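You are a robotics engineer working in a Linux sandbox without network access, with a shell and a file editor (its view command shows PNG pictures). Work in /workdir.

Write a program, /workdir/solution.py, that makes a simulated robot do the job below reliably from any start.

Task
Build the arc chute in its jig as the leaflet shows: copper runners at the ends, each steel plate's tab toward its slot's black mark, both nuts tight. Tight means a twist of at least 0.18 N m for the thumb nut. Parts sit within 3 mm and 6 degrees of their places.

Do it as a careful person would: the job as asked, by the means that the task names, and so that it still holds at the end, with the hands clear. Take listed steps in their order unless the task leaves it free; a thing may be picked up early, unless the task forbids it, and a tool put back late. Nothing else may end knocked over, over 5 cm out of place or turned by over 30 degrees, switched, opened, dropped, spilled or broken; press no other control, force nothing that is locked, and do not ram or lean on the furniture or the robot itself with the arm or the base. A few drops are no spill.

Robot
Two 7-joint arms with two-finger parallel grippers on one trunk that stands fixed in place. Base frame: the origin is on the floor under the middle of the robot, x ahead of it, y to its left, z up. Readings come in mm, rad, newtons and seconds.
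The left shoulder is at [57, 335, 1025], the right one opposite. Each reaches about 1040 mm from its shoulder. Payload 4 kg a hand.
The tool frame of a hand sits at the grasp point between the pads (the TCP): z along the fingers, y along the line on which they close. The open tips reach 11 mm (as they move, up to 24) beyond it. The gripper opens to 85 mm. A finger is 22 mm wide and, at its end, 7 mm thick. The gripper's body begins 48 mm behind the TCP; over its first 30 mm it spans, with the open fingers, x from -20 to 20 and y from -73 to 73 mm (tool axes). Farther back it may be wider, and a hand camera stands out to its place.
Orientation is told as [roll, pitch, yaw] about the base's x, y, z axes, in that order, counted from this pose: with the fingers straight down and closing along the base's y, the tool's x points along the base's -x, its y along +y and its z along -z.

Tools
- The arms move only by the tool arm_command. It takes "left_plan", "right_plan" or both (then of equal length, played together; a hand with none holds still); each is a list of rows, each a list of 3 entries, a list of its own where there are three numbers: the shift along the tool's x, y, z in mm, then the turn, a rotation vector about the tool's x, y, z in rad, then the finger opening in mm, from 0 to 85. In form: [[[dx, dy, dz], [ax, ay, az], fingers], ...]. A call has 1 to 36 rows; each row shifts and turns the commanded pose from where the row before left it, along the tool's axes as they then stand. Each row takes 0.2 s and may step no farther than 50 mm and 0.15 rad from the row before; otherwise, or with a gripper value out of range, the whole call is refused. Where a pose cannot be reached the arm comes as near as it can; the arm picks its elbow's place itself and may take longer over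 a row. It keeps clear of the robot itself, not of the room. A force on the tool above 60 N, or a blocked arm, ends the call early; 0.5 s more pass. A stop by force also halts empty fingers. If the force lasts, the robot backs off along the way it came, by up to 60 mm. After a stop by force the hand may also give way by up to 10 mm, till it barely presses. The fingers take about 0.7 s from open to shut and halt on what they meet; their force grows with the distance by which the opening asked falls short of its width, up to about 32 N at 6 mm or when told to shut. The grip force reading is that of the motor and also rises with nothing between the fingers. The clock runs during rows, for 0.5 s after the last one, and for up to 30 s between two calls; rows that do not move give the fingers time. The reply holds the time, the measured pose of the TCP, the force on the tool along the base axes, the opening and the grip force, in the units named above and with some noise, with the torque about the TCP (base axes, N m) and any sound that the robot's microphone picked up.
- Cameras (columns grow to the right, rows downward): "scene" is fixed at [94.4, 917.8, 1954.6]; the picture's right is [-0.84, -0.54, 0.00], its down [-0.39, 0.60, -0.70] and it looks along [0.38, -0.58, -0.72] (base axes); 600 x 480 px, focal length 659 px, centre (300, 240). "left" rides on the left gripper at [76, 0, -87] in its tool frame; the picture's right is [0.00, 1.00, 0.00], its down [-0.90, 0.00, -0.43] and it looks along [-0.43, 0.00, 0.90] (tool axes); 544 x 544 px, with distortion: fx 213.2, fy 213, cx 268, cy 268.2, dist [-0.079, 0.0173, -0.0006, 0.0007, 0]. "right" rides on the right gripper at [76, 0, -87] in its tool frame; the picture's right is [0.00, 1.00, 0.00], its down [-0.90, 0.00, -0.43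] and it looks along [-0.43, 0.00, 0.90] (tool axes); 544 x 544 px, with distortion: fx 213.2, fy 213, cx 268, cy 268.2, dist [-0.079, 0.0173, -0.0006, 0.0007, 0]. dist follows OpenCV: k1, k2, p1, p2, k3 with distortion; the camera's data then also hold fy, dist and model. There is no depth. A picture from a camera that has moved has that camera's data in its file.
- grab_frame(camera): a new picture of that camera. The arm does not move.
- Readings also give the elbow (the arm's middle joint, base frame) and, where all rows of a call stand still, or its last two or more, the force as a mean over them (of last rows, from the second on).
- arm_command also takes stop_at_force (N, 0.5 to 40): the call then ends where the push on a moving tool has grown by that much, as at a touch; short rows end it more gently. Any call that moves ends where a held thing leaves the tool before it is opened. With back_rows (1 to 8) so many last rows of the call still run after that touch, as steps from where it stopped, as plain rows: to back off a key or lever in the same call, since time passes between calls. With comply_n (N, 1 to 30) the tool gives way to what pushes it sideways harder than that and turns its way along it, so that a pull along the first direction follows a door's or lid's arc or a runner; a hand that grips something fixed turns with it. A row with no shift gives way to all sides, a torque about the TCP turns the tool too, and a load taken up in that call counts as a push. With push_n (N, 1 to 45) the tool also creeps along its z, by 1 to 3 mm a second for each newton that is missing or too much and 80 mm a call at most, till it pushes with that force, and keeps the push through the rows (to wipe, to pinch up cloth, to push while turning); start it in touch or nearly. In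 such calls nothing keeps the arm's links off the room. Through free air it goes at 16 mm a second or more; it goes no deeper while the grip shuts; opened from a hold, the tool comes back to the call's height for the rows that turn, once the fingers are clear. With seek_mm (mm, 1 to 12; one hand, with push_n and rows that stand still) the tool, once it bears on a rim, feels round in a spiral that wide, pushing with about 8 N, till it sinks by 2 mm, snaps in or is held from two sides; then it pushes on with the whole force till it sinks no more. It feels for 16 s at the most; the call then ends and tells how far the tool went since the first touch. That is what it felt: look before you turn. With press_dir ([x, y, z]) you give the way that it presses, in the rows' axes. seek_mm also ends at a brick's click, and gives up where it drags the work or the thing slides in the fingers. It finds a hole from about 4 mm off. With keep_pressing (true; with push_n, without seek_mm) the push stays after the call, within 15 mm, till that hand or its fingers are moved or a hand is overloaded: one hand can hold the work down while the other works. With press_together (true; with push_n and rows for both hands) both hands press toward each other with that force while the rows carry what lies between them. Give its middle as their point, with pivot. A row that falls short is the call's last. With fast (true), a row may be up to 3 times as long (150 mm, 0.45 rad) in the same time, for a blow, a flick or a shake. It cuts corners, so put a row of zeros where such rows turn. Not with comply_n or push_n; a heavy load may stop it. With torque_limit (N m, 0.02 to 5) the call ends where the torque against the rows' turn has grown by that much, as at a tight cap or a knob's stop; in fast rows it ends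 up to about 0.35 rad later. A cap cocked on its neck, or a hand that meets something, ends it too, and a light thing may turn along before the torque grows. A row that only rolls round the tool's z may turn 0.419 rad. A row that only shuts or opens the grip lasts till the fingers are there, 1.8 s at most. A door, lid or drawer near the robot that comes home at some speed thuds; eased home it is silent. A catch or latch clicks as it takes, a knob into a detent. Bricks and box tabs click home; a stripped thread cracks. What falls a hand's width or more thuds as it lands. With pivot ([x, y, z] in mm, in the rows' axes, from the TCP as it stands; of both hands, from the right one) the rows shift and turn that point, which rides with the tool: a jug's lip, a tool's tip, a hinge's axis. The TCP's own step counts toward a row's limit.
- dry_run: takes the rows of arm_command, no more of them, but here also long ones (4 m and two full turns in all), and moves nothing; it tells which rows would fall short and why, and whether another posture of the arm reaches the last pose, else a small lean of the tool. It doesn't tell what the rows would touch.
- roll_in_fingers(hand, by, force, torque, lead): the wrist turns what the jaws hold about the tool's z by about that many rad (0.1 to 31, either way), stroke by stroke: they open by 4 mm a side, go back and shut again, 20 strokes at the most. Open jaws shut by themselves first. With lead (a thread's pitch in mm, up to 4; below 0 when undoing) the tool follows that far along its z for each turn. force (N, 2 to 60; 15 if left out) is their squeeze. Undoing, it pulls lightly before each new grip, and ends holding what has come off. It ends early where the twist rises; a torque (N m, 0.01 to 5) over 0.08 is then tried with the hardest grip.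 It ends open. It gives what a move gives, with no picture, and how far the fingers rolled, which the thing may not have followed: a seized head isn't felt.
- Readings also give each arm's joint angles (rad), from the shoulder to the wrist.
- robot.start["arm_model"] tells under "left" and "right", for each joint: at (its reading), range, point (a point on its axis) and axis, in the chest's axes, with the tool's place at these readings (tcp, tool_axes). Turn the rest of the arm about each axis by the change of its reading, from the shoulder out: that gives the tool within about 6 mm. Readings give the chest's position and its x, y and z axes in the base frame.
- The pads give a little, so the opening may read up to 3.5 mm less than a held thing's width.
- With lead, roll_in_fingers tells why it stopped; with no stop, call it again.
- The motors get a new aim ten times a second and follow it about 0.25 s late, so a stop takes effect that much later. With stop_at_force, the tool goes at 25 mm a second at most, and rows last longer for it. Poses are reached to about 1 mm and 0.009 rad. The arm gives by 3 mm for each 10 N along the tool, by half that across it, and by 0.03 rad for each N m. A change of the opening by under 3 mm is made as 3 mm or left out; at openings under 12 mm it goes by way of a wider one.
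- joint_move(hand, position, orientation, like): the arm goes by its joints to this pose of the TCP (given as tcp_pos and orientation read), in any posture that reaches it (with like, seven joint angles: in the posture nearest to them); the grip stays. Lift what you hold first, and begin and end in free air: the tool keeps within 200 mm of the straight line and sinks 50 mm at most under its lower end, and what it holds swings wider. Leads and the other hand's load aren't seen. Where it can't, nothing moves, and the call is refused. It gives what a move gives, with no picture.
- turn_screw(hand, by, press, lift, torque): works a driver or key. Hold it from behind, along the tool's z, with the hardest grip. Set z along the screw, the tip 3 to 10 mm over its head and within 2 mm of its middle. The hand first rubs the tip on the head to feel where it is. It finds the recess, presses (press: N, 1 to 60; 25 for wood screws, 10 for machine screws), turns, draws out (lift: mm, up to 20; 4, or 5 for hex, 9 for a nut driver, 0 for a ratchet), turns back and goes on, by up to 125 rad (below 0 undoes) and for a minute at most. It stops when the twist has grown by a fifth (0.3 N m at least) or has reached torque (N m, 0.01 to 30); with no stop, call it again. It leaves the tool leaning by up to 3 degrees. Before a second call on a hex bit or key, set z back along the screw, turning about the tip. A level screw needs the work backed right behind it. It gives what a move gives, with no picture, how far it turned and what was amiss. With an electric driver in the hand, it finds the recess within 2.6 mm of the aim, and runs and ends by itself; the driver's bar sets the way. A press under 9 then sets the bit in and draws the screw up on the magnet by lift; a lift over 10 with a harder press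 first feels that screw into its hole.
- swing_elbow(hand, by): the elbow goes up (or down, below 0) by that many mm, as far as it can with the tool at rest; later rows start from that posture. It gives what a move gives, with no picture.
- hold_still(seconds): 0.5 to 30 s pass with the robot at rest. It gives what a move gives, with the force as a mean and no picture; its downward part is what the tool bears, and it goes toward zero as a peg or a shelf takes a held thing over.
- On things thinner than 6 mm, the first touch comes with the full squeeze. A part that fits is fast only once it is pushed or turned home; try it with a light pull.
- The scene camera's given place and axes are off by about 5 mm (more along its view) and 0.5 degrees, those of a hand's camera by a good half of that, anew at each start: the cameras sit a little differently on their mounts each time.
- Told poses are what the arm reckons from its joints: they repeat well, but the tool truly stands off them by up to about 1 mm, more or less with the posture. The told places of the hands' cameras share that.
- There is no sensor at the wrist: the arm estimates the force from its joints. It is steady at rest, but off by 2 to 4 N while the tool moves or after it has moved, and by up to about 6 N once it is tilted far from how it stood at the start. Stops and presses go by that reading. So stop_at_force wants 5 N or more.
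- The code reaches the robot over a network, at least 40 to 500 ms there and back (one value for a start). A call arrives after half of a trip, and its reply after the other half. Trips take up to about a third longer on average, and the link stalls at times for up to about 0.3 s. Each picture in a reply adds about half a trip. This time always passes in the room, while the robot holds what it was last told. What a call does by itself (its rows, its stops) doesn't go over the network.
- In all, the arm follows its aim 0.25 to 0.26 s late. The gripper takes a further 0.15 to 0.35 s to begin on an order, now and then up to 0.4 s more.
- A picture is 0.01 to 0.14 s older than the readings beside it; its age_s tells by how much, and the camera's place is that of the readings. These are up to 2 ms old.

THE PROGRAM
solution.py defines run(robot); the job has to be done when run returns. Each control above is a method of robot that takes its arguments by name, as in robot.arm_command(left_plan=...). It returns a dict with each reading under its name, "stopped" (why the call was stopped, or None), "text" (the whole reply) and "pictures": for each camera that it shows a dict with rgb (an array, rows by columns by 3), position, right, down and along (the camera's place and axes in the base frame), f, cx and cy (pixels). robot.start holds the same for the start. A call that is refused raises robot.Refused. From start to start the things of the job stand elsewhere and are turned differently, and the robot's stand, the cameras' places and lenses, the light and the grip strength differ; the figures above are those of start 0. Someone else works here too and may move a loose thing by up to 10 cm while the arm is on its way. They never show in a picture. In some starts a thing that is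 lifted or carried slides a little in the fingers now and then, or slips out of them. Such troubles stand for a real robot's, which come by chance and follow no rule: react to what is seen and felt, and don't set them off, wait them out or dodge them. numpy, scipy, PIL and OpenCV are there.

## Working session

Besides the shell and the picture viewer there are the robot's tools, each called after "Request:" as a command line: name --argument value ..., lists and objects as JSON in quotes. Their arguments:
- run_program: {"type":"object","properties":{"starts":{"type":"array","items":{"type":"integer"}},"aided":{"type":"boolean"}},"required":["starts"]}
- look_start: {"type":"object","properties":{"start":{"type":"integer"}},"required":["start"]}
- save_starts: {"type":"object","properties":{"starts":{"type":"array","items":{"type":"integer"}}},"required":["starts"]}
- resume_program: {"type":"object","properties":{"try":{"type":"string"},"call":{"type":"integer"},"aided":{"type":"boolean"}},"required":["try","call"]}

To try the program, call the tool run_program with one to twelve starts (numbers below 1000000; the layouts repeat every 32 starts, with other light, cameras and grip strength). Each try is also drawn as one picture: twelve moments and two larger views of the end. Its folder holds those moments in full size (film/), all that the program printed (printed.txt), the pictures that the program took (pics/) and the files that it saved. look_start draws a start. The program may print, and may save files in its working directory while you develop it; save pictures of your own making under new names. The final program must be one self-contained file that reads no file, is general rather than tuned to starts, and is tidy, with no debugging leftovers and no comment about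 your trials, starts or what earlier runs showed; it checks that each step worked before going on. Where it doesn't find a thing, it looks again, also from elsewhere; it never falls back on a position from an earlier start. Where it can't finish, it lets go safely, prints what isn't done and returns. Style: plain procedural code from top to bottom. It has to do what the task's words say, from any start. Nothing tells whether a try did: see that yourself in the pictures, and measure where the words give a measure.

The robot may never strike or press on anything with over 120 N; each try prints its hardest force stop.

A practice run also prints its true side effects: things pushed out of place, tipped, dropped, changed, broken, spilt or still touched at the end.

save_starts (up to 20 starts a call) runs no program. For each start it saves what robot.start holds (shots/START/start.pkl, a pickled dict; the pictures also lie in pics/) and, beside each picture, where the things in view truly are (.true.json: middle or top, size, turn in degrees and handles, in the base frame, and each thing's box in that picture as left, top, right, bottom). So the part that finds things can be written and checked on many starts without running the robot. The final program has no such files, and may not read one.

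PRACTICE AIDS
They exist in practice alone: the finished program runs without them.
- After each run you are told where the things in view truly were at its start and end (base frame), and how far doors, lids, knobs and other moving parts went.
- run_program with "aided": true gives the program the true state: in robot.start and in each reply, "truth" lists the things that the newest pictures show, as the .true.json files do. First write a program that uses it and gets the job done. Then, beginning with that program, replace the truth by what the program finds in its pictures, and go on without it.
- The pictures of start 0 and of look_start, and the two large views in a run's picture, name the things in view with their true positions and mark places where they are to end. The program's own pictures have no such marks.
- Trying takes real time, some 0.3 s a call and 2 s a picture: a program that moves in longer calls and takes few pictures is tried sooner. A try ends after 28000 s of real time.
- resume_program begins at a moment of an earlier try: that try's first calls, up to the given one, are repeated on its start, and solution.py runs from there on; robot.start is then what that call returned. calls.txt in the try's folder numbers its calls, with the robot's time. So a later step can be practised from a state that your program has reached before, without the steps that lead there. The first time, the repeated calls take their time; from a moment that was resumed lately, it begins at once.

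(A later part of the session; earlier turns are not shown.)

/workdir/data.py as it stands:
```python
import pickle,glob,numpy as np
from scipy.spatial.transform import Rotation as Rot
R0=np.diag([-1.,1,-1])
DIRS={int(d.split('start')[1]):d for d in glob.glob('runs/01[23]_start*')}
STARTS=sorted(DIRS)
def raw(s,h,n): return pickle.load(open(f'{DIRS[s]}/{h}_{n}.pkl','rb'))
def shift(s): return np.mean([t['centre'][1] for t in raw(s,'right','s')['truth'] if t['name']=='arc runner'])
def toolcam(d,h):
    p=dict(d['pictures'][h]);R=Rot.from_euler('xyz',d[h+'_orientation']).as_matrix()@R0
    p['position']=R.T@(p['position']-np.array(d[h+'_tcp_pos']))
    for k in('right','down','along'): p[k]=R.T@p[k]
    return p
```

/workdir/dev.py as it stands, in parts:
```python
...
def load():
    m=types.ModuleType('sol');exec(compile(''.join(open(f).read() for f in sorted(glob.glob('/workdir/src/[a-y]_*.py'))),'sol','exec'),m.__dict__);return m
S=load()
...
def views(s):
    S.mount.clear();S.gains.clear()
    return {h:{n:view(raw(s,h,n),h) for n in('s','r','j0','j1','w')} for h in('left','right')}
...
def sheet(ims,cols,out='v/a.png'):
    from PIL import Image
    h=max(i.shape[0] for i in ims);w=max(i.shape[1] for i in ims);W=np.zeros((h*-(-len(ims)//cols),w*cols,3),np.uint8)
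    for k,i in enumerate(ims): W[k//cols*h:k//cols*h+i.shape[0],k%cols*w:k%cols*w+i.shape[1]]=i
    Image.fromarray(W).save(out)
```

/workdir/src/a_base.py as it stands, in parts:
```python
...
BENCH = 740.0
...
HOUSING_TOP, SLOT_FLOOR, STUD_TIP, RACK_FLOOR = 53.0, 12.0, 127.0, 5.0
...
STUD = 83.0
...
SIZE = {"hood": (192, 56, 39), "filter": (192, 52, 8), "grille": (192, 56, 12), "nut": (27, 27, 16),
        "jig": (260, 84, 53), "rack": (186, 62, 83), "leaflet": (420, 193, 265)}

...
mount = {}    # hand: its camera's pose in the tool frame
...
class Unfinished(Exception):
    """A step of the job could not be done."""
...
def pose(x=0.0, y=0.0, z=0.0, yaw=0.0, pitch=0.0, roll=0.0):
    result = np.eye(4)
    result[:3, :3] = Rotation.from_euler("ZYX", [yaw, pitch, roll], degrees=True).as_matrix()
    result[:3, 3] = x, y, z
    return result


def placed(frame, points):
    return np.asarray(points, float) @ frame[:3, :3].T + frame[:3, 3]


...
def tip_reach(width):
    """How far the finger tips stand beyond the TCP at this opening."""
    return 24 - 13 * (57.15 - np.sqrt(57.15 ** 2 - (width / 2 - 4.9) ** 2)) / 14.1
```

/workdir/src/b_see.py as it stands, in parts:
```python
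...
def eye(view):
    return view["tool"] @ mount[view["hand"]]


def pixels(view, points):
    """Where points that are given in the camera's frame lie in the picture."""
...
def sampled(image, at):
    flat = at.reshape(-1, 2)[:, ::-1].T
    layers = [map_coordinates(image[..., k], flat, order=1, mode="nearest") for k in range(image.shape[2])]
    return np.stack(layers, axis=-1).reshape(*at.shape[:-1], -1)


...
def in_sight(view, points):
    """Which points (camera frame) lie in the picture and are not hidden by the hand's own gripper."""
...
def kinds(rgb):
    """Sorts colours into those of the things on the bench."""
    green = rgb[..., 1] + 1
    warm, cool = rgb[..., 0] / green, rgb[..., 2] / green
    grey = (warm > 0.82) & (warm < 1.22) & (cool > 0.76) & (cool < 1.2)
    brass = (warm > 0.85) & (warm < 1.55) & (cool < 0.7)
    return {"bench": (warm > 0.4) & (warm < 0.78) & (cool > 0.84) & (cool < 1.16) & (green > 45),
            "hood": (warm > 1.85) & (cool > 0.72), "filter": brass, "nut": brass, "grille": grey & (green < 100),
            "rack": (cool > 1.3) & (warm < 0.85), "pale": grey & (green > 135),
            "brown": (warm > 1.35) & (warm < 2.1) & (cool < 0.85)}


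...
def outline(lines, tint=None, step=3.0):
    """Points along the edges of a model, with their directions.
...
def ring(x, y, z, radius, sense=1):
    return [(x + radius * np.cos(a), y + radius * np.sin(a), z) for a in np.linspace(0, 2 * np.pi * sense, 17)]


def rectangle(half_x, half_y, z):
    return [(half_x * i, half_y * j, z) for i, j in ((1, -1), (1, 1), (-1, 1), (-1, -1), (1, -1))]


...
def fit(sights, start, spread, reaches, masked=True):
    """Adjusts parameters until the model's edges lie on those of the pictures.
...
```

View /workdir/v/a.png

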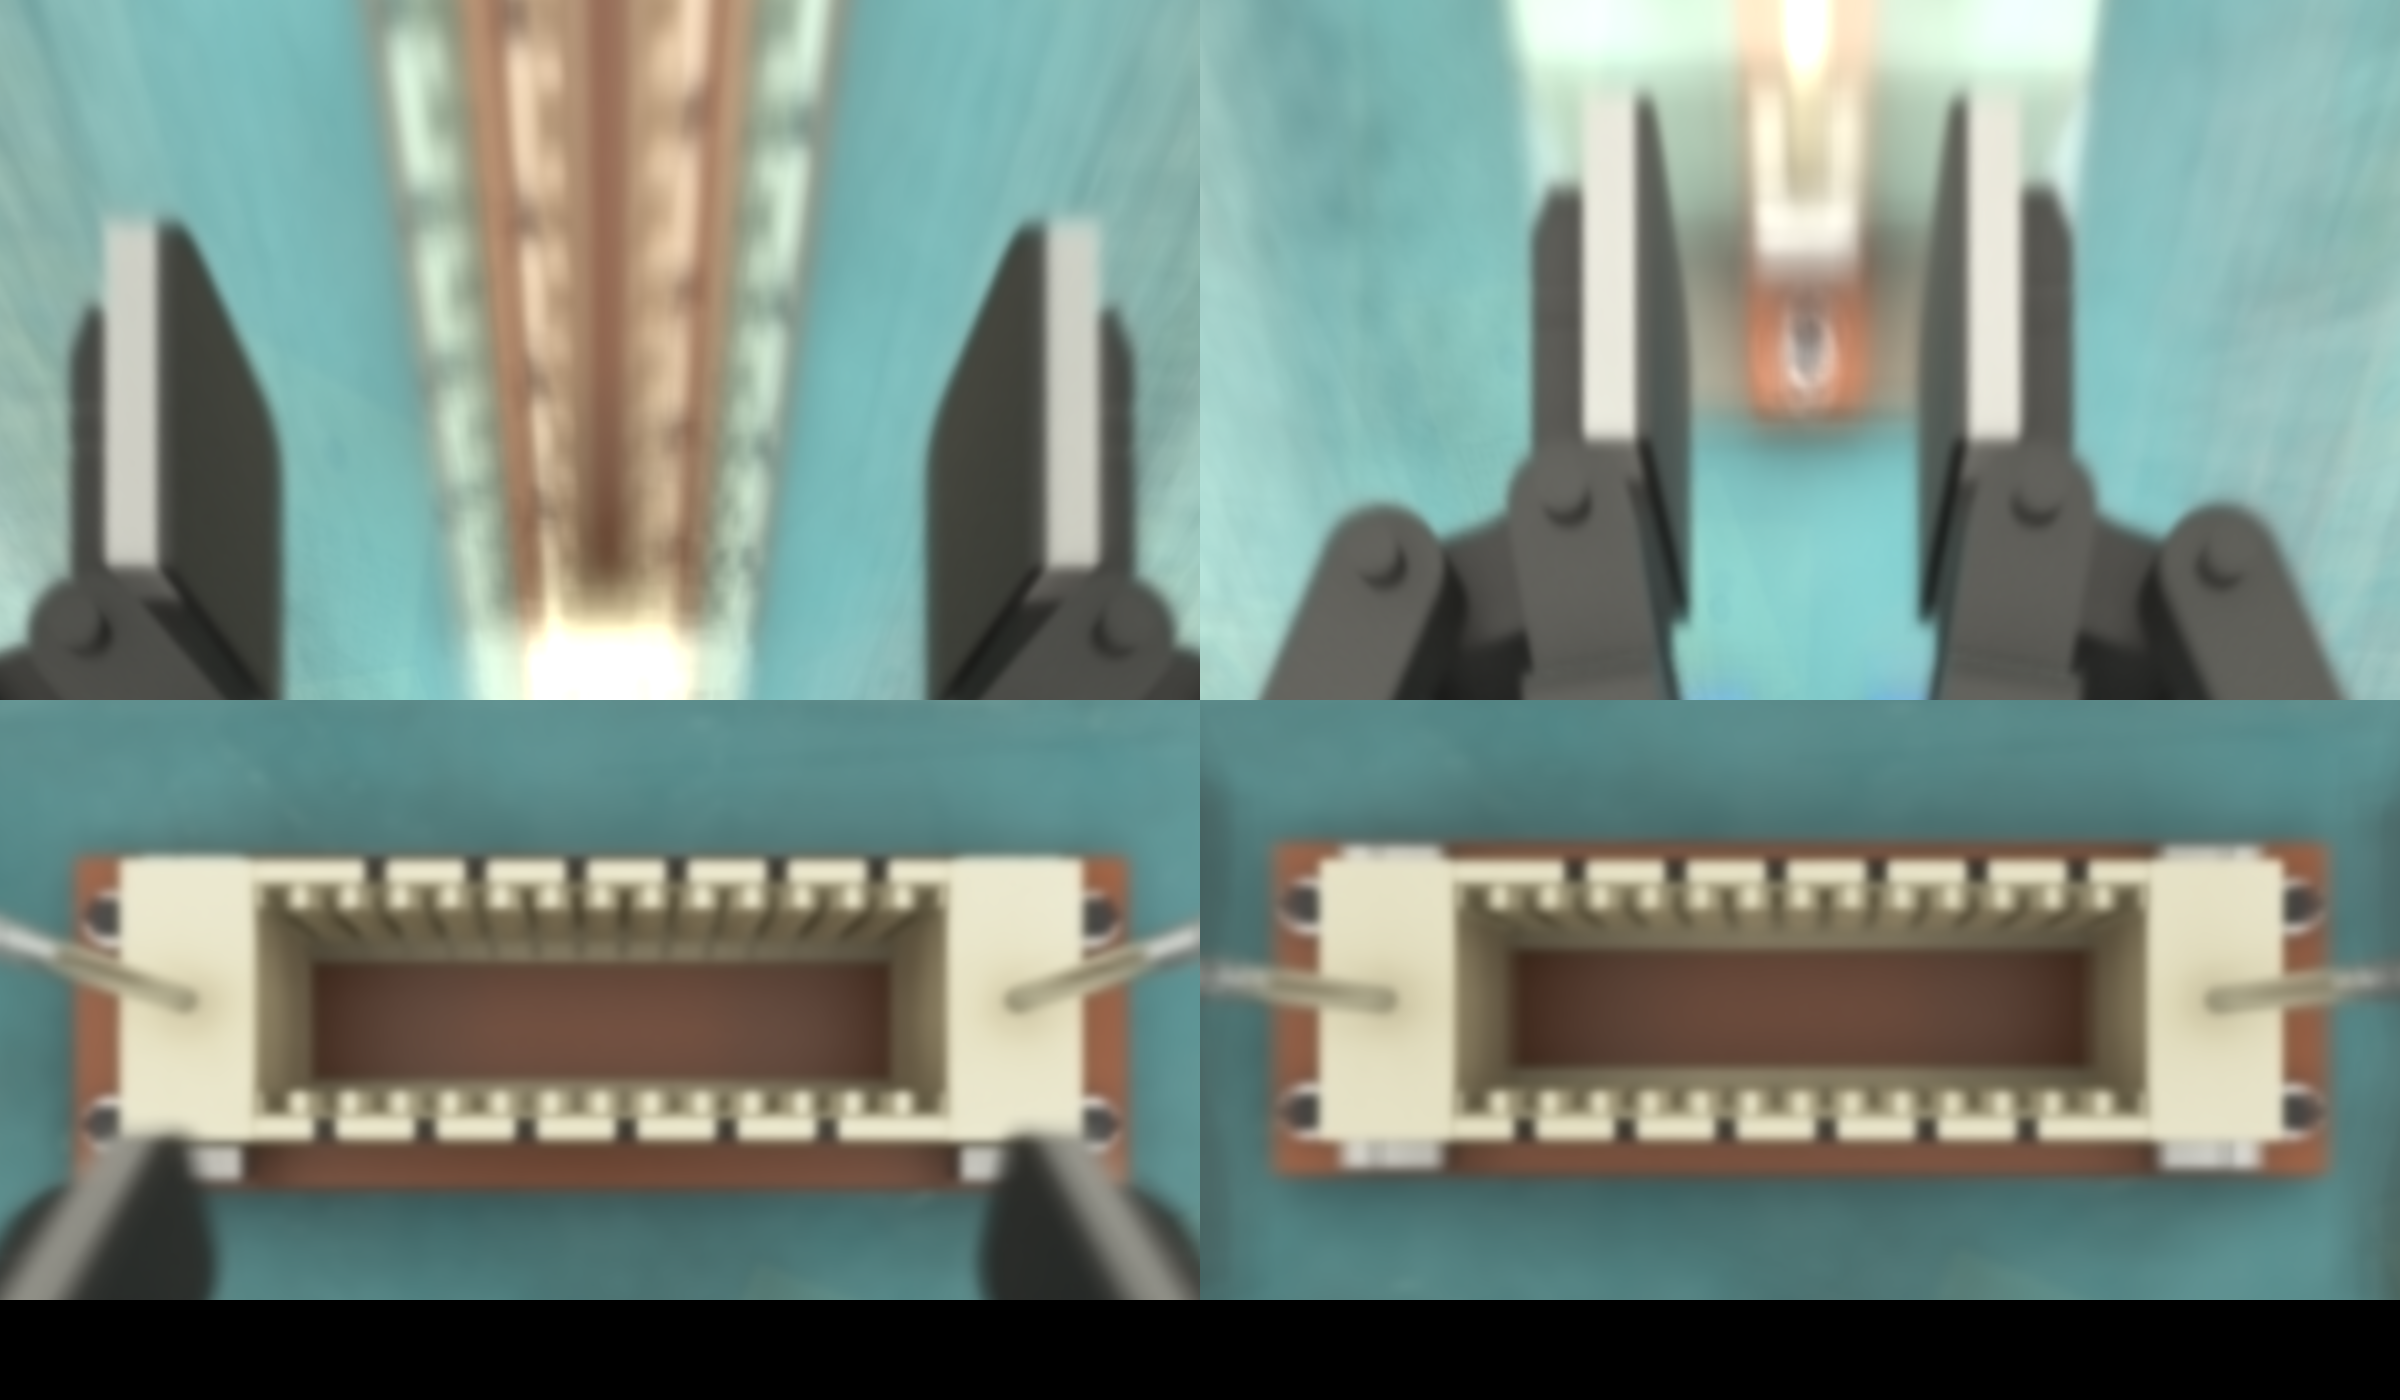

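```bash
cd /workdir; ls runs/006_start0 runs/007_start0 runs/009_start0 | tr '\n' ' '; cat > t1.py <<'E'
from dev import *
import cv2
ims=[]
for n in 'ra rb rc na nb nc nd ne fa fb fc fe'.split():
    d=pickle.load(open(f'runs/006_start0/{n}.pkl','rb'));h=list(d['pictures'])[0];print(n,h,d['left_tcp_pos'],d['right_tcp_pos'])
    ims.append(cv2.resize(d['pictures'][h]['rgb'][40:380,140:400],None,fx=1.6,fy=1.6))
sheet(ims,4)
E
python3 t1.py
```

```text
runs/006_start0: calls.txt fa.pkl fb.pkl fc.pkl fd.pkl fe.pkl film film.png na.pkl nb.pkl nc.pkl nd.pkl ne.pkl pics printed.txt ra.pkl rb.pkl rc.pkl rd.pkl re.pkl solution.py st.pkl  runs/007_start0: calls.txt f0.pkl f1.pkl f2.pkl f3.pkl f4.pkl f5.pkl film film.png fs.pkl g0.pkl g1.pkl g2.pkl g3.pkl g4.pkl g5.pkl gs.pkl h0.pkl h1.pkl h2.pkl h3.pkl h4.pkl h5.pkl hs.pkl pics printed.txt solution.py  runs/009_start0: calls.txt f3.pkl f5.pkl film film.png g3.pkl g5.pkl h3.pkl h5.pkl n0.pkl n1.pkl n2.pkl n3.pkl n4.pkl n6.pkl pics printed.txt solution.py w3.pkl w4.pkl w50.pkl w51.pkl w52.pkl ra right [706.3, 64.7, 944.5] [699.5, -170.0, 894.8]
rb right [706.4, 65.5, 868.5] [699.5, -169.9, 894.8]
rc right [706.3, 65.6, 838.2] [699.5, -169.8, 894.8]
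na right [707.1, 55.3, 953.7] [699.5, -169.7, 894.8]
nb right [706.6, 55.7, 879.6] [699.5, -169.8, 894.8]
nc right [707.4, 54.8, 850.0] [699.5, -169.8, 894.8]
nd right [706.8, 55.5, 910.1] [699.5, -169.8, 894.8]
ne left [706.8, 55.5, 910.1] [699.5, -169.8, 894.8]
fa right [728.0, 44.8, 955.1] [699.5, -169.9, 894.9]
fb right [728.4, 45.6, 880.5] [699.5, -169.8, 894.8]
fc right [728.7, 45.6, 849.6] [699.5, -169.8, 894.8]
fe left [728.3, 45.6, 910.2] [699.5, -169.8, 894.8]
```

View /workdir/v/a.png

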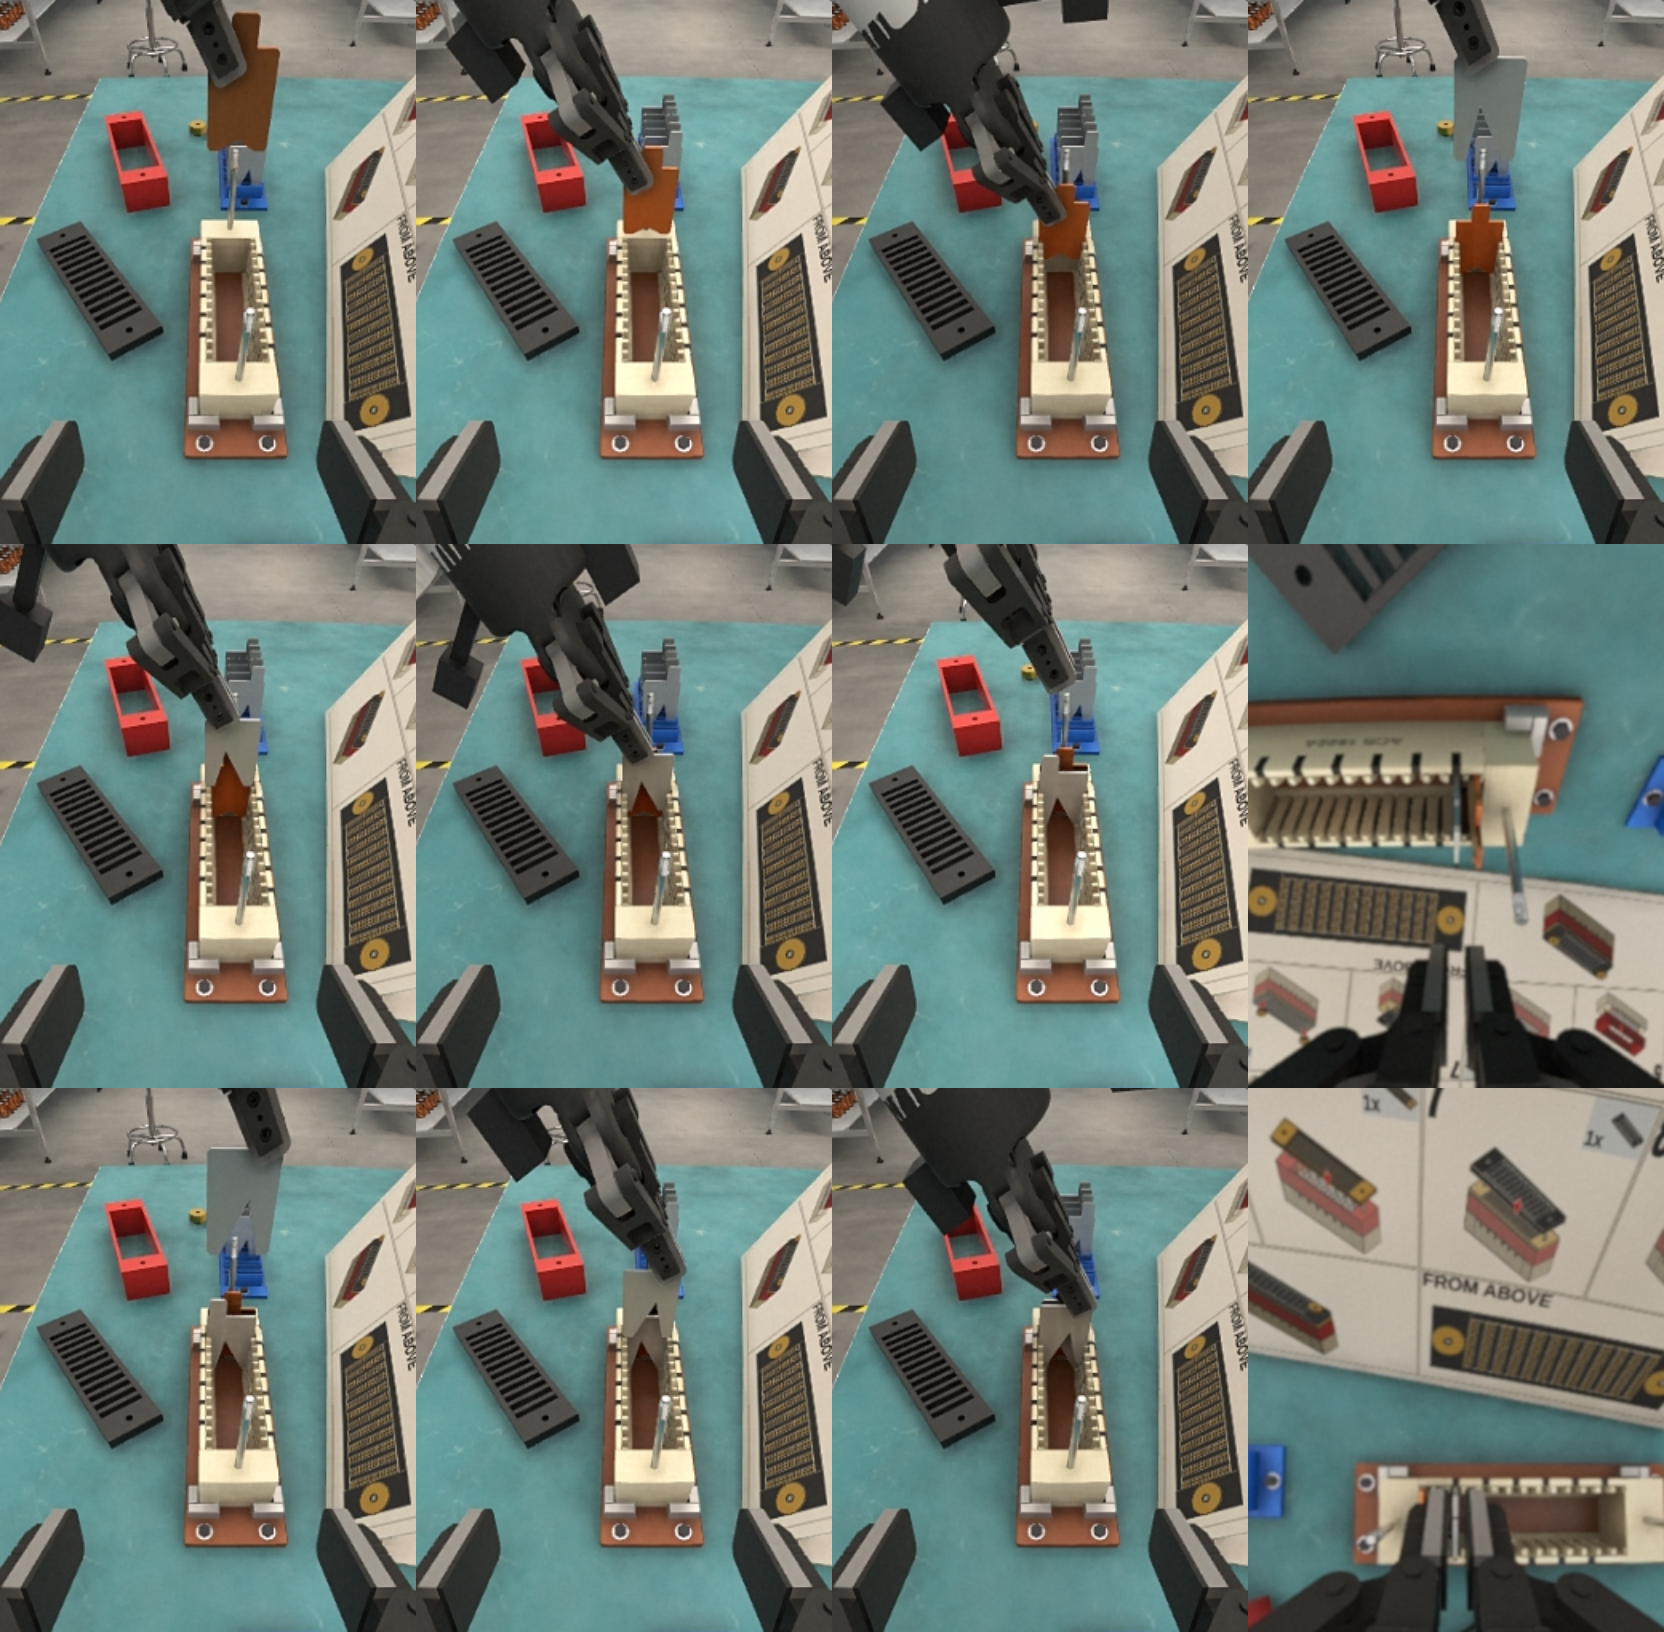

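```bash
cd /workdir; cat > t1.py <<'E'
from dev import *
import cv2
ims=[]
for n in '7/h0 7/h3 7/h5 7/f0 7/f3 7/g0 7/g3 7/g5 9/n0 9/n2 9/n3 9/n4 9/w3 9/w4 9/w52 9/n6'.split():
    d=pickle.load(open(f'runs/00{n[0]}_start0/{n[2:]}.pkl','rb'));h=list(d['pictures'])[0];print(n,h,d[h+'_tcp_pos'])
    ims.append(cv2.resize(d['pictures'][h]['rgb'][130:450,110:430],None,fx=1.3,fy=1.3))
sheet(ims,4)
E
python3 t1.py; sed -n '/^def run/,$p' runs/009_start0/solution.py
```

```text
7/h0 left [600.8, 291.2, 884.0]
7/h3 left [725.7, 7.1, 915.7]
7/h5 left [725.9, 8.0, 909.4]
7/f0 right [836.6, -457.9, 863.1]
7/f3 right [725.9, -6.9, 898.0]
7/g0 left [579.7, 63.7, 864.5]
7/g3 left [726.0, 7.9, 896.7]
7/g5 left [726.3, 7.9, 936.4]
9/n0 left [682.5, 391.7, 868.8]
9/n2 left [682.1, 391.8, 769.6]
9/n3 left [720.4, 79.7, 902.0]
9/n4 left [720.9, 79.5, 887.6]
9/w3 right [701.3, -100.1, 915.7]
9/w4 right [701.0, -99.6, 915.6]
9/w52 right [701.2, -99.7, 915.7]
9/n6 left [717.7, 78.5, 887.4]
def run(robot):
    init(robot)
    for h,s in(('left',1),('right',-1)): jm(robot,h,[620,280*s,950],hand(0,30),[0.1,0.8,0,1.2,0,0.8,0])
    def stack(h,c,az,t,H,depth,seat,azj,n,wd):
        T=hand(az,t);tt=np.radians(t)
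        e=ext(wd);low=e*np.cos(tt)+11*np.sin(tt)
        off=A([0,0,H-depth+low])-(e-6)*np.sin(tt)*A([np.cos(np.radians(az)),np.sin(np.radians(az)),0])
        c=A([*c,740.])
        for k in range(3):
            go(robot,h,c+off+[0,0,100],T,w=80)
            go(robot,h,c+off,step=15,hold=1);go(robot,h,w=0,tag='grip')
            by(robot,h,[0,0,30],step=10);r=by(robot,h,[0,0,115])
            if r[h+'_width']>20: break
            print(r['text'])
        off=rv([0,0,np.radians(azj-az)])@off
        j=A([725,0,873.])
        go(robot,h,j+off+[-40,0,10],hand(azj,t))
        go(robot,h,j+off,hold=2);r=snap(robot,h,n+'3')
        for nm in('chute hood','flame filter','vent grille'): truth(nm,r,790)
        by(robot,h,[0,0,-14],step=1.5,stop_at_force=8,tag='enter')
        go(robot,h,A([725,0,seat+2])+off,step=4,stop_at_force=12,tag='down')
        go(robot,h,w=72,hold=2);by(robot,h,[0,0,70],step=20);r=snap(robot,h,n+'5')
        for nm in('chute hood','flame filter','vent grille'): truth(nm,r,790)
        go(robot,h,[650,330*(1 if h=='left' else -1),950],hand(0,30))
    stack('left',(603,284),-74,30,39,18,794,-90,'h',56)
    stack('right',(842,-453),49,30,8,7,833,90,'f',52)
    stack('left',(583,58),-55,30,12,11,841,-90,'g',56)
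    h='left';t=20
    def at(c,az,zb):  # nut axis c, nut bottom zb
        return tcp([c[0],c[1],zb+11.5],hand(az,t),ext(27)-6)
    c=(689,392)
    go(robot,h,at(c,0,840),hand(0,t),w=50);snap(robot,h,'n0')
    go(robot,h,at(c,0,740),step=15,hold=1);snap(robot,h,'n1');go(robot,h,w=0,tag='grip');snap(robot,h,'n2')
    by(robot,h,[0,0,30],step=10);by(robot,h,[0,0,125])
    s=(725,83)
    go(robot,h,at(s,40,890),hand(40,t))
    r=go(robot,h,at(s,40,873),hold=2)
    if r[h+'_width']<20: return
    r=snap(robot,h,'n3');truth('thumb nut',r,790)
    go(robot,'right',[700,-100,915],hand(90,57));r=snap(robot,'right','w3');truth('thumb nut',r,790)
    r=by(robot,h,[0,0,-20],step=1,stop_at_force=6,tag='touch')
    r=snap(robot,'right','w4');truth('thumb nut',r,790);snap(robot,h,'n4')
    z=pose(h)[0][2]-at(s,40,0)[2];print('nut bottom',z)
    go(robot,h,at(s,40,z-.7))
    for k in range(3):
        r=swing(robot,h,A([*s,870.]),hand(-80,t),dz=-.3,torque_limit=.4);
        print(r.get('heard'))
        r=snap(robot,'right',f'w5{k}');print([x for x in r['truth'] if x['name']=='thumb nut'])
        go(robot,h,w=36,hold=1)
        swing(robot,h,A([*s,870.]),hand(40,t))
        go(robot,h,w=0,tag='grip')
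    snap(robot,h,'n6')
```

View /workdir/v/a.png

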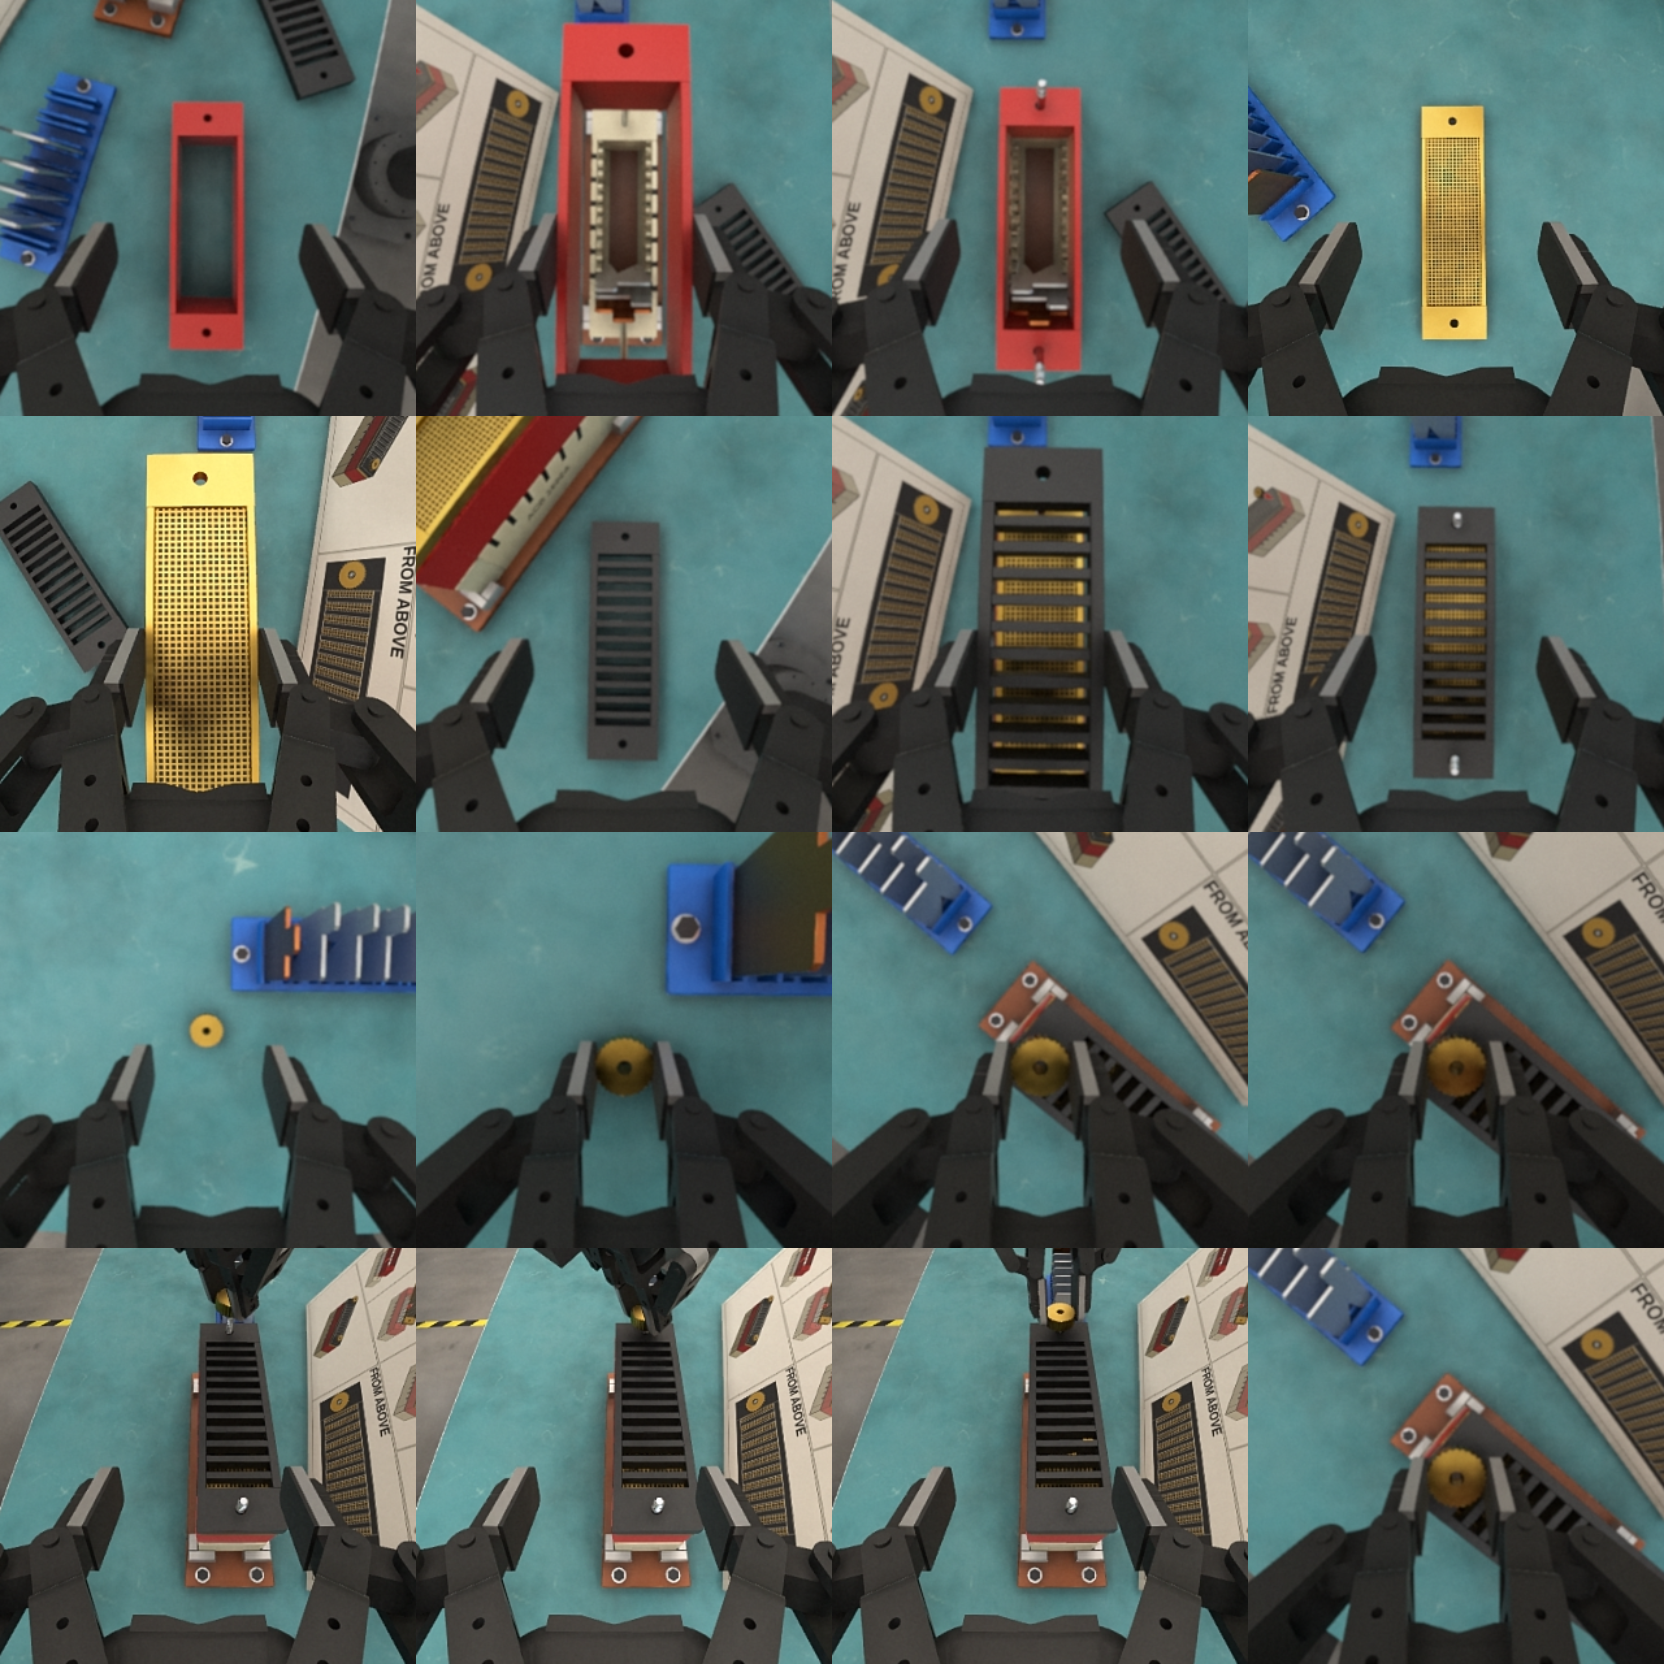

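```bash
cd /workdir; python3 - <<'E'
import re
s=open('src/a_base.py').read()
s=s.replace('"rack": (186, 62, 83)','"rack": (184, 59, 83)')
open('src/a_base.py','w').write(s)
E
cat > src/c_find.py <<'E'
# ---------------------------------------------------------------- finding things

LIGHT, DARK, RED, YELLOW, BLUE = (1, 1, 1), (-1, -1, -1), (2, -1, -1), (1, 0.4, -0.8), (-1, -1, 1)
CELL = 2.5
GRID = np.stack(np.meshgrid(np.arange(400, 1200, CELL), np.arange(-800, 800, CELL), indexing="ij"), axis=-1)
# Things are modelled with their length along x and their underside at z = 0.
HOUSING = outline([rectangle(96, 28, HOUSING_TOP), [(69.5, 18, HOUSING_TOP), (69.5, -18, HOUSING_TOP)],
                   [(-69.5, -18, HOUSING_TOP), (-69.5, 18, HOUSING_TOP)]], LIGHT, step=2.0)


def edges_of(kind):
    length, width, height = SIZE[kind]
    if kind == "jig":
        return [HOUSING]
    if kind == "rack":
        return [outline([rectangle(length / 2, width / 2, RACK_FLOOR)], BLUE)]
    if kind == "nut":
        return [outline([ring(0, 0, height, 13.3)], YELLOW), outline([ring(0, 0, height, 2.8, -1)], YELLOW)]
    rim, holes = {"hood": (RED, LIGHT), "filter": (YELLOW, LIGHT), "grille": (DARK, LIGHT)}[kind]
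    return [outline([rectangle(length / 2, width / 2, height)], rim),
            outline([ring(x, 0, height, 3.6, -1) for x in (STUD, -STUD)], holes)]


def pad_edges(width):
    """The light strips on the finger pads' sides, in the tool frame."""
    lines = []
    for side in (1, -1):
        inner, outer, tip = side * (width / 2 + 1.75), side * (width / 2 + 7), tip_reach(width)
        lines += [[(11, inner, tip - 7), (11, inner, tip - 34)][::side],
                  [(11, outer, tip - 34), (11, outer, tip - 14)][::side],
                  [(11, inner + side, tip - 37.2), (11, outer - side, tip - 37.2)][::side]]
    return outline(lines, LIGHT, step=1.0)


def calibrate(views, jig):
    """Finds how a camera sits on its hand from the finger pads and the housing; returns the housing's pose."""
    hand = views[0]["hand"]
    told = mount[hand]
    pads = [pad_edges(view["width"]) for view in views]

    def sights(values):
        camera, housing = inv(told @ pose(*values[:6])), jig @ pose(*values[6:8], 0, values[8])
        return ([(view, camera @ inv(view["tool"]) @ housing, HOUSING) for view in views]
                + [(view, camera, edges) for view, edges in zip(views, pads)])

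    values, share = fit(sights, np.zeros(9), [4, 4, 4, 0.4, 0.4, 0.4, 20, 20, 5], (12, 8, 5, 3, 2), masked=False)
    if share < 0.6:
        raise Unfinished(f"the {hand} camera could not make out the housing")
    mount[hand] = told @ pose(*values[:6])
    return jig @ pose(*values[6:8], 0, values[8])


def from_above(views, height):
    """Maps of the bench at this height, one for each kind of colour, each cell from the nearest camera."""
    points = np.dstack([GRID, np.full(GRID.shape[:2], BENCH + height)])
    rgb, nearest = np.zeros(points.shape, np.float32), np.full(GRID.shape[:2], np.inf)
    for view in views:
        local = placed(inv(eye(view)), points)
        better = in_sight(view, local) & (norm(local, axis=2) < nearest)
        rgb[better], nearest[better] = sampled(view["rgb"], pixels(view, local[better])), norm(local[better], axis=1)
    return {kind: cells & (nearest < np.inf) for kind, cells in kinds(rgb).items()} | {"seen": nearest < np.inf}


def patterns(kind, x, y):
    """Where, in a thing's own frame, its colour should show and where the bench should."""
    if kind == "nut":
        return np.hypot(x, y) < 11, abs(np.hypot(x, y) - 25) < 5
    if kind == "leaflet":
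        return (abs(x) < 208) & (y > 0) & (y < 25), (abs(x) < 245) & (y < 12) & (y > -20) & ((y < 0) | (abs(x) > 215))
    beyond = np.maximum(abs(x) - SIZE[kind][0] / 2, abs(y) - SIZE[kind][1] / 2)
    solid = (beyond > -7) | (abs(x) > 72) | (kind != "hood")
    return (beyond < 0) & solid, (beyond > 3) & (beyond < 22)


def find(views, kind, count=1, near=None):
    """Rough poses of the best matches for a kind of thing; near limits the search to round a place."""
    maps = from_above(views, {"jig": 20, "rack": RACK_FLOOR, "leaflet": 0}.get(kind, 0.8 * SIZE[kind][2]))
    own, bare = maps[kind].astype(np.float32), maps["bench"] + np.float32(0.4) * ~maps["seen"]
    half = int(SIZE[kind][0] / 2 / CELL) + 16
    x, y = np.mgrid[-half:half + 1, -half:half + 1] * CELL
    best, turn = np.zeros(own.shape), np.zeros(own.shape)
    for yaw in {"nut": [0], "leaflet": range(-135, -44, 3)}.get(kind, range(0, 180, 3)):
        cos, sin = np.cos(np.radians(yaw)), np.sin(np.radians(yaw))
        inner, outer = patterns(kind, x * cos + y * sin, y * cos - x * sin)
        score = cv2.filter2D(own, -1, inner / inner.sum()) * cv2.filter2D(bare, -1, outer / outer.sum())
        turn[score > best], best = yaw, np.maximum(best, score)
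    if near is not None:
        best *= norm(GRID - near[:2, 3], axis=2) < 140
    found = []
    while len(found) < count and best.max() > LEAST[0]:
        cell = np.unravel_index(best.argmax(), best.shape)
        found.append(pose(*GRID[cell], BENCH, turn[cell])); SC.append(best.max())
        best *= norm(GRID - GRID[cell], axis=2) > SIZE[kind][0] * 0.8
    return found
SC=[];LEAST=[0.02]

def refine(view, kind, rough, reaches=(8, 4, 2)):
    """The exact pose of a thing that lies level near a rough pose, or None if it isn't there."""
    camera, edges = inv(eye(view)), edges_of(kind)
    values, share = fit(lambda v: [(view, camera @ rough @ pose(v[0], v[1], 0, v[2]), part) for part in edges],
                        np.zeros(3), [20, 20, 0.01 if kind == "nut" else 10], reaches)
    SC.append(share)
    return rough @ pose(values[0], values[1], 0, values[2]) if share > 0.5 else None


E
python3 - <<'E'
s=open('/workdir/src/b_see.py').read()
s=s.replace('''"rack": (cool > 1.3) & (warm < 0.85), "pale": grey & (green > 135),
            "brown": (warm > 1.35) & (warm < 2.1) & (cool < 0.85)}''','''"rack": (cool > 1.3) & (warm < 0.85), "leaflet": grey & (green > 135),
            "jig": (warm > 0.9) & (warm < 2.1) & (cool < 0.95)}''')
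open('/workdir/src/b_see.py','w').write(s)
E
cat > t1.py <<'E'
from dev import *
import time,cv2
T=pickle.load(open('truth.pkl','rb'))
ims=[]
for s in STARTS:
    V=views(s);vs=[V[h]['s'] for h in V];t=time.time();line=f'{s:2d}'
    im=np.zeros(S.GRID.shape[:2]+(3,),np.uint8);m=S.from_above(vs,5)
    for k,c in dict(seen=(40,40,40),bench=(0,90,90),jig=(150,100,50),leaflet=(220,220,220),hood=(255,0,0),filter=(255,255,0),grille=(120,0,160),rack=(0,0,255)).items(): im[m[k]]=c
    for k,n in dict(jig=1,rack=2,hood=1,filter=1,grille=1,nut=2,leaflet=1).items():
        S.SC.clear();f=S.find(vs,k,n+1)
        line+=f' {k[0]}:'+'/'.join(f'{c:.2f}' for c in S.SC)
        for p in f[:n]:
            L,W,_=S.SIZE[k];r=S.placed(p,np.array(S.rectangle(L/2,W/2,0))+[0,W/2*(k=='leaflet'),0])
            cv2.polylines(im,[((r[:,:2]-[400,-800])/2.5)[:,::-1].round().astype(np.int32)],True,(0,255,0),1)
    print(line,round(time.time()-t,1));ims.append(im[::-1,::-1][20:,60:-60])
sheet(ims,4)
E
python3 t1.py
```

```text
 0 j:0.91/0.52 r:0.78/0.78/0.14 h:0.79/0.27 f:0.94/0.18 g:0.87/0.33 n:1.00/1.00/0.57 l:0.84/0.31 6.4
 1 j:0.92/0.51 r:0.74/0.72/0.14 h:0.79/0.27 f:0.98/0.19 g:0.88/0.34 n:1.00/1.00/0.58 l:0.75/0.37 6.2
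 2 j:0.90/0.53 r:0.79/0.76/0.14 h:0.56/0.25 f:0.94/0.17 g:0.84/0.31 n:1.00/0.98/0.59 l:0.81/0.31 6.2
 3 j:0.91/0.55 r:0.78/0.78/0.13 h:0.72/0.21 f:0.97/0.18 g:0.83/0.27 n:0.97/0.87/0.58 l:0.85/0.31 6.2
 4 j:0.87/0.53 r:0.78/0.77/0.14 h:0.67/0.27 f:0.92/0.13 g:0.80/0.21 n:1.00/1.00/0.57 l:0.82/0.31 6.3
 5 j:0.90/0.54 r:0.77/0.76/0.14 h:0.74/0.22 f:0.93/0.18 g:0.94/0.25 n:1.00/1.00/0.55 l:0.83/0.31 6.3
 6 j:0.83/0.51 r:0.78/0.72/0.14 h:0.67/0.21 f:0.94/0.20 g:0.72/0.36 n:1.00/1.00/0.57 l:0.79/0.31 6.0
 7 j:0.91/0.49 r:0.80/0.77/0.14 h:0.77/0.25 f:0.98/0.19 g:0.88/0.35 n:1.00/0.89/0.57 l:0.84/0.31 6.3
 8 j:0.88/0.52 r:0.77/0.69/0.13 h:0.71/0.26 f:0.93/0.17 g:0.81/0.36 n:1.00/0.84/0.56 l:0.91/0.31 6.3
 9 j:0.90/0.50 r:0.77/0.74/0.13 h:0.72/0.26 f:0.86/0.14 g:0.91/0.32 n:1.00/1.00/0.56 l:0.71/0.31 6.1
10 j:0.92/0.49 r:0.75/0.74/0.15 h:0.84/0.20 f:0.79/0.18 g:0.86/0.36 n:1.00/1.00/0.57 l:0.82/0.35 6.0
11 j:0.89/0.53 r:0.78/0.77/0.15 h:0.65/0.25 f:0.96/0.20 g:0.88/0.25 n:1.00/1.00/0.56 l:0.88/0.31 6.2
12 j:0.81/0.51 r:0.78/0.73/0.14 h:0.71/0.26 f:0.93/0.16 g:0.84/0.27 n:1.00/1.00/0.55 l:0.91/0.31 6.5
16 j:0.82/0.51 r:0.74/0.70/0.14 h:0.64/0.18 f:0.94/0.16 g:0.90/0.30 n:1.00/1.00/0.57 l:0.81/0.30 6.3
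17 j:0.92/0.50 r:0.66/0.60/0.12 h:0.70/0.26 f:0.93/0.22 g:0.89/0.34 n:1.00/1.00/0.56 l:0.84/0.28 6.2
18 j:0.91/0.50 r:0.76/0.73/0.17 h:0.78/0.27 f:0.93/0.18 g:0.73/0.35 n:1.00/0.91/0.59 l:0.75/0.36 6.2
19 j:0.90/0.53 r:0.80/0.78/0.14 h:0.58/0.25 f:0.97/0.20 g:0.76/0.35 n:1.00/0.98/0.57 l:0.81/0.31 6.5
20 j:0.86/0.51 r:0.81/0.73/0.14 h:0.71/0.26 f:0.92/0.23 g:0.77/0.31 n:1.00/1.00/0.56 l:0.91/0.31 6.8
24 j:0.88/0.52 r:0.80/0.74/0.15 h:0.69/0.25 f:0.84/0.15 g:0.82/0.28 n:1.00/1.00/0.55 l:0.86/0.31 6.3
26 j:0.79/0.51 r:0.81/0.78/0.14 h:0.66/0.28 f:0.91/0.11 g:0.60/0.28 n:1.00/0.98/0.58 l:0.84/0.32 6.1
27 j:0.86/0.52 r:0.76/0.74/0.15 h:0.81/0.27 f:0.92/0.18 g:0.73/0.32 n:1.00/0.88/0.57 l:0.84/0.31 6.1
28 j:0.88/0.53 r:0.80/0.80/0.14 h:0.75/0.27 f:0.98/0.19 g:0.81/0.34 n:1.00/0.97/0.58 l:0.86/0.31 6.0
29 j:0.84/0.51 r:0.81/0.76/0.12 h:0.54/0.27 f:0.83/0.16 g:0.79/0.31 n:1.00/1.00/0.57 l:0.83/0.31 6.0
30 j:0.89/0.52 r:0.78/0.76/0.14 h:0.76/0.25 f:0.94/0.17 g:0.92/0.33 n:1.00/1.00/0.57 l:0.80/0.31 5.9
```

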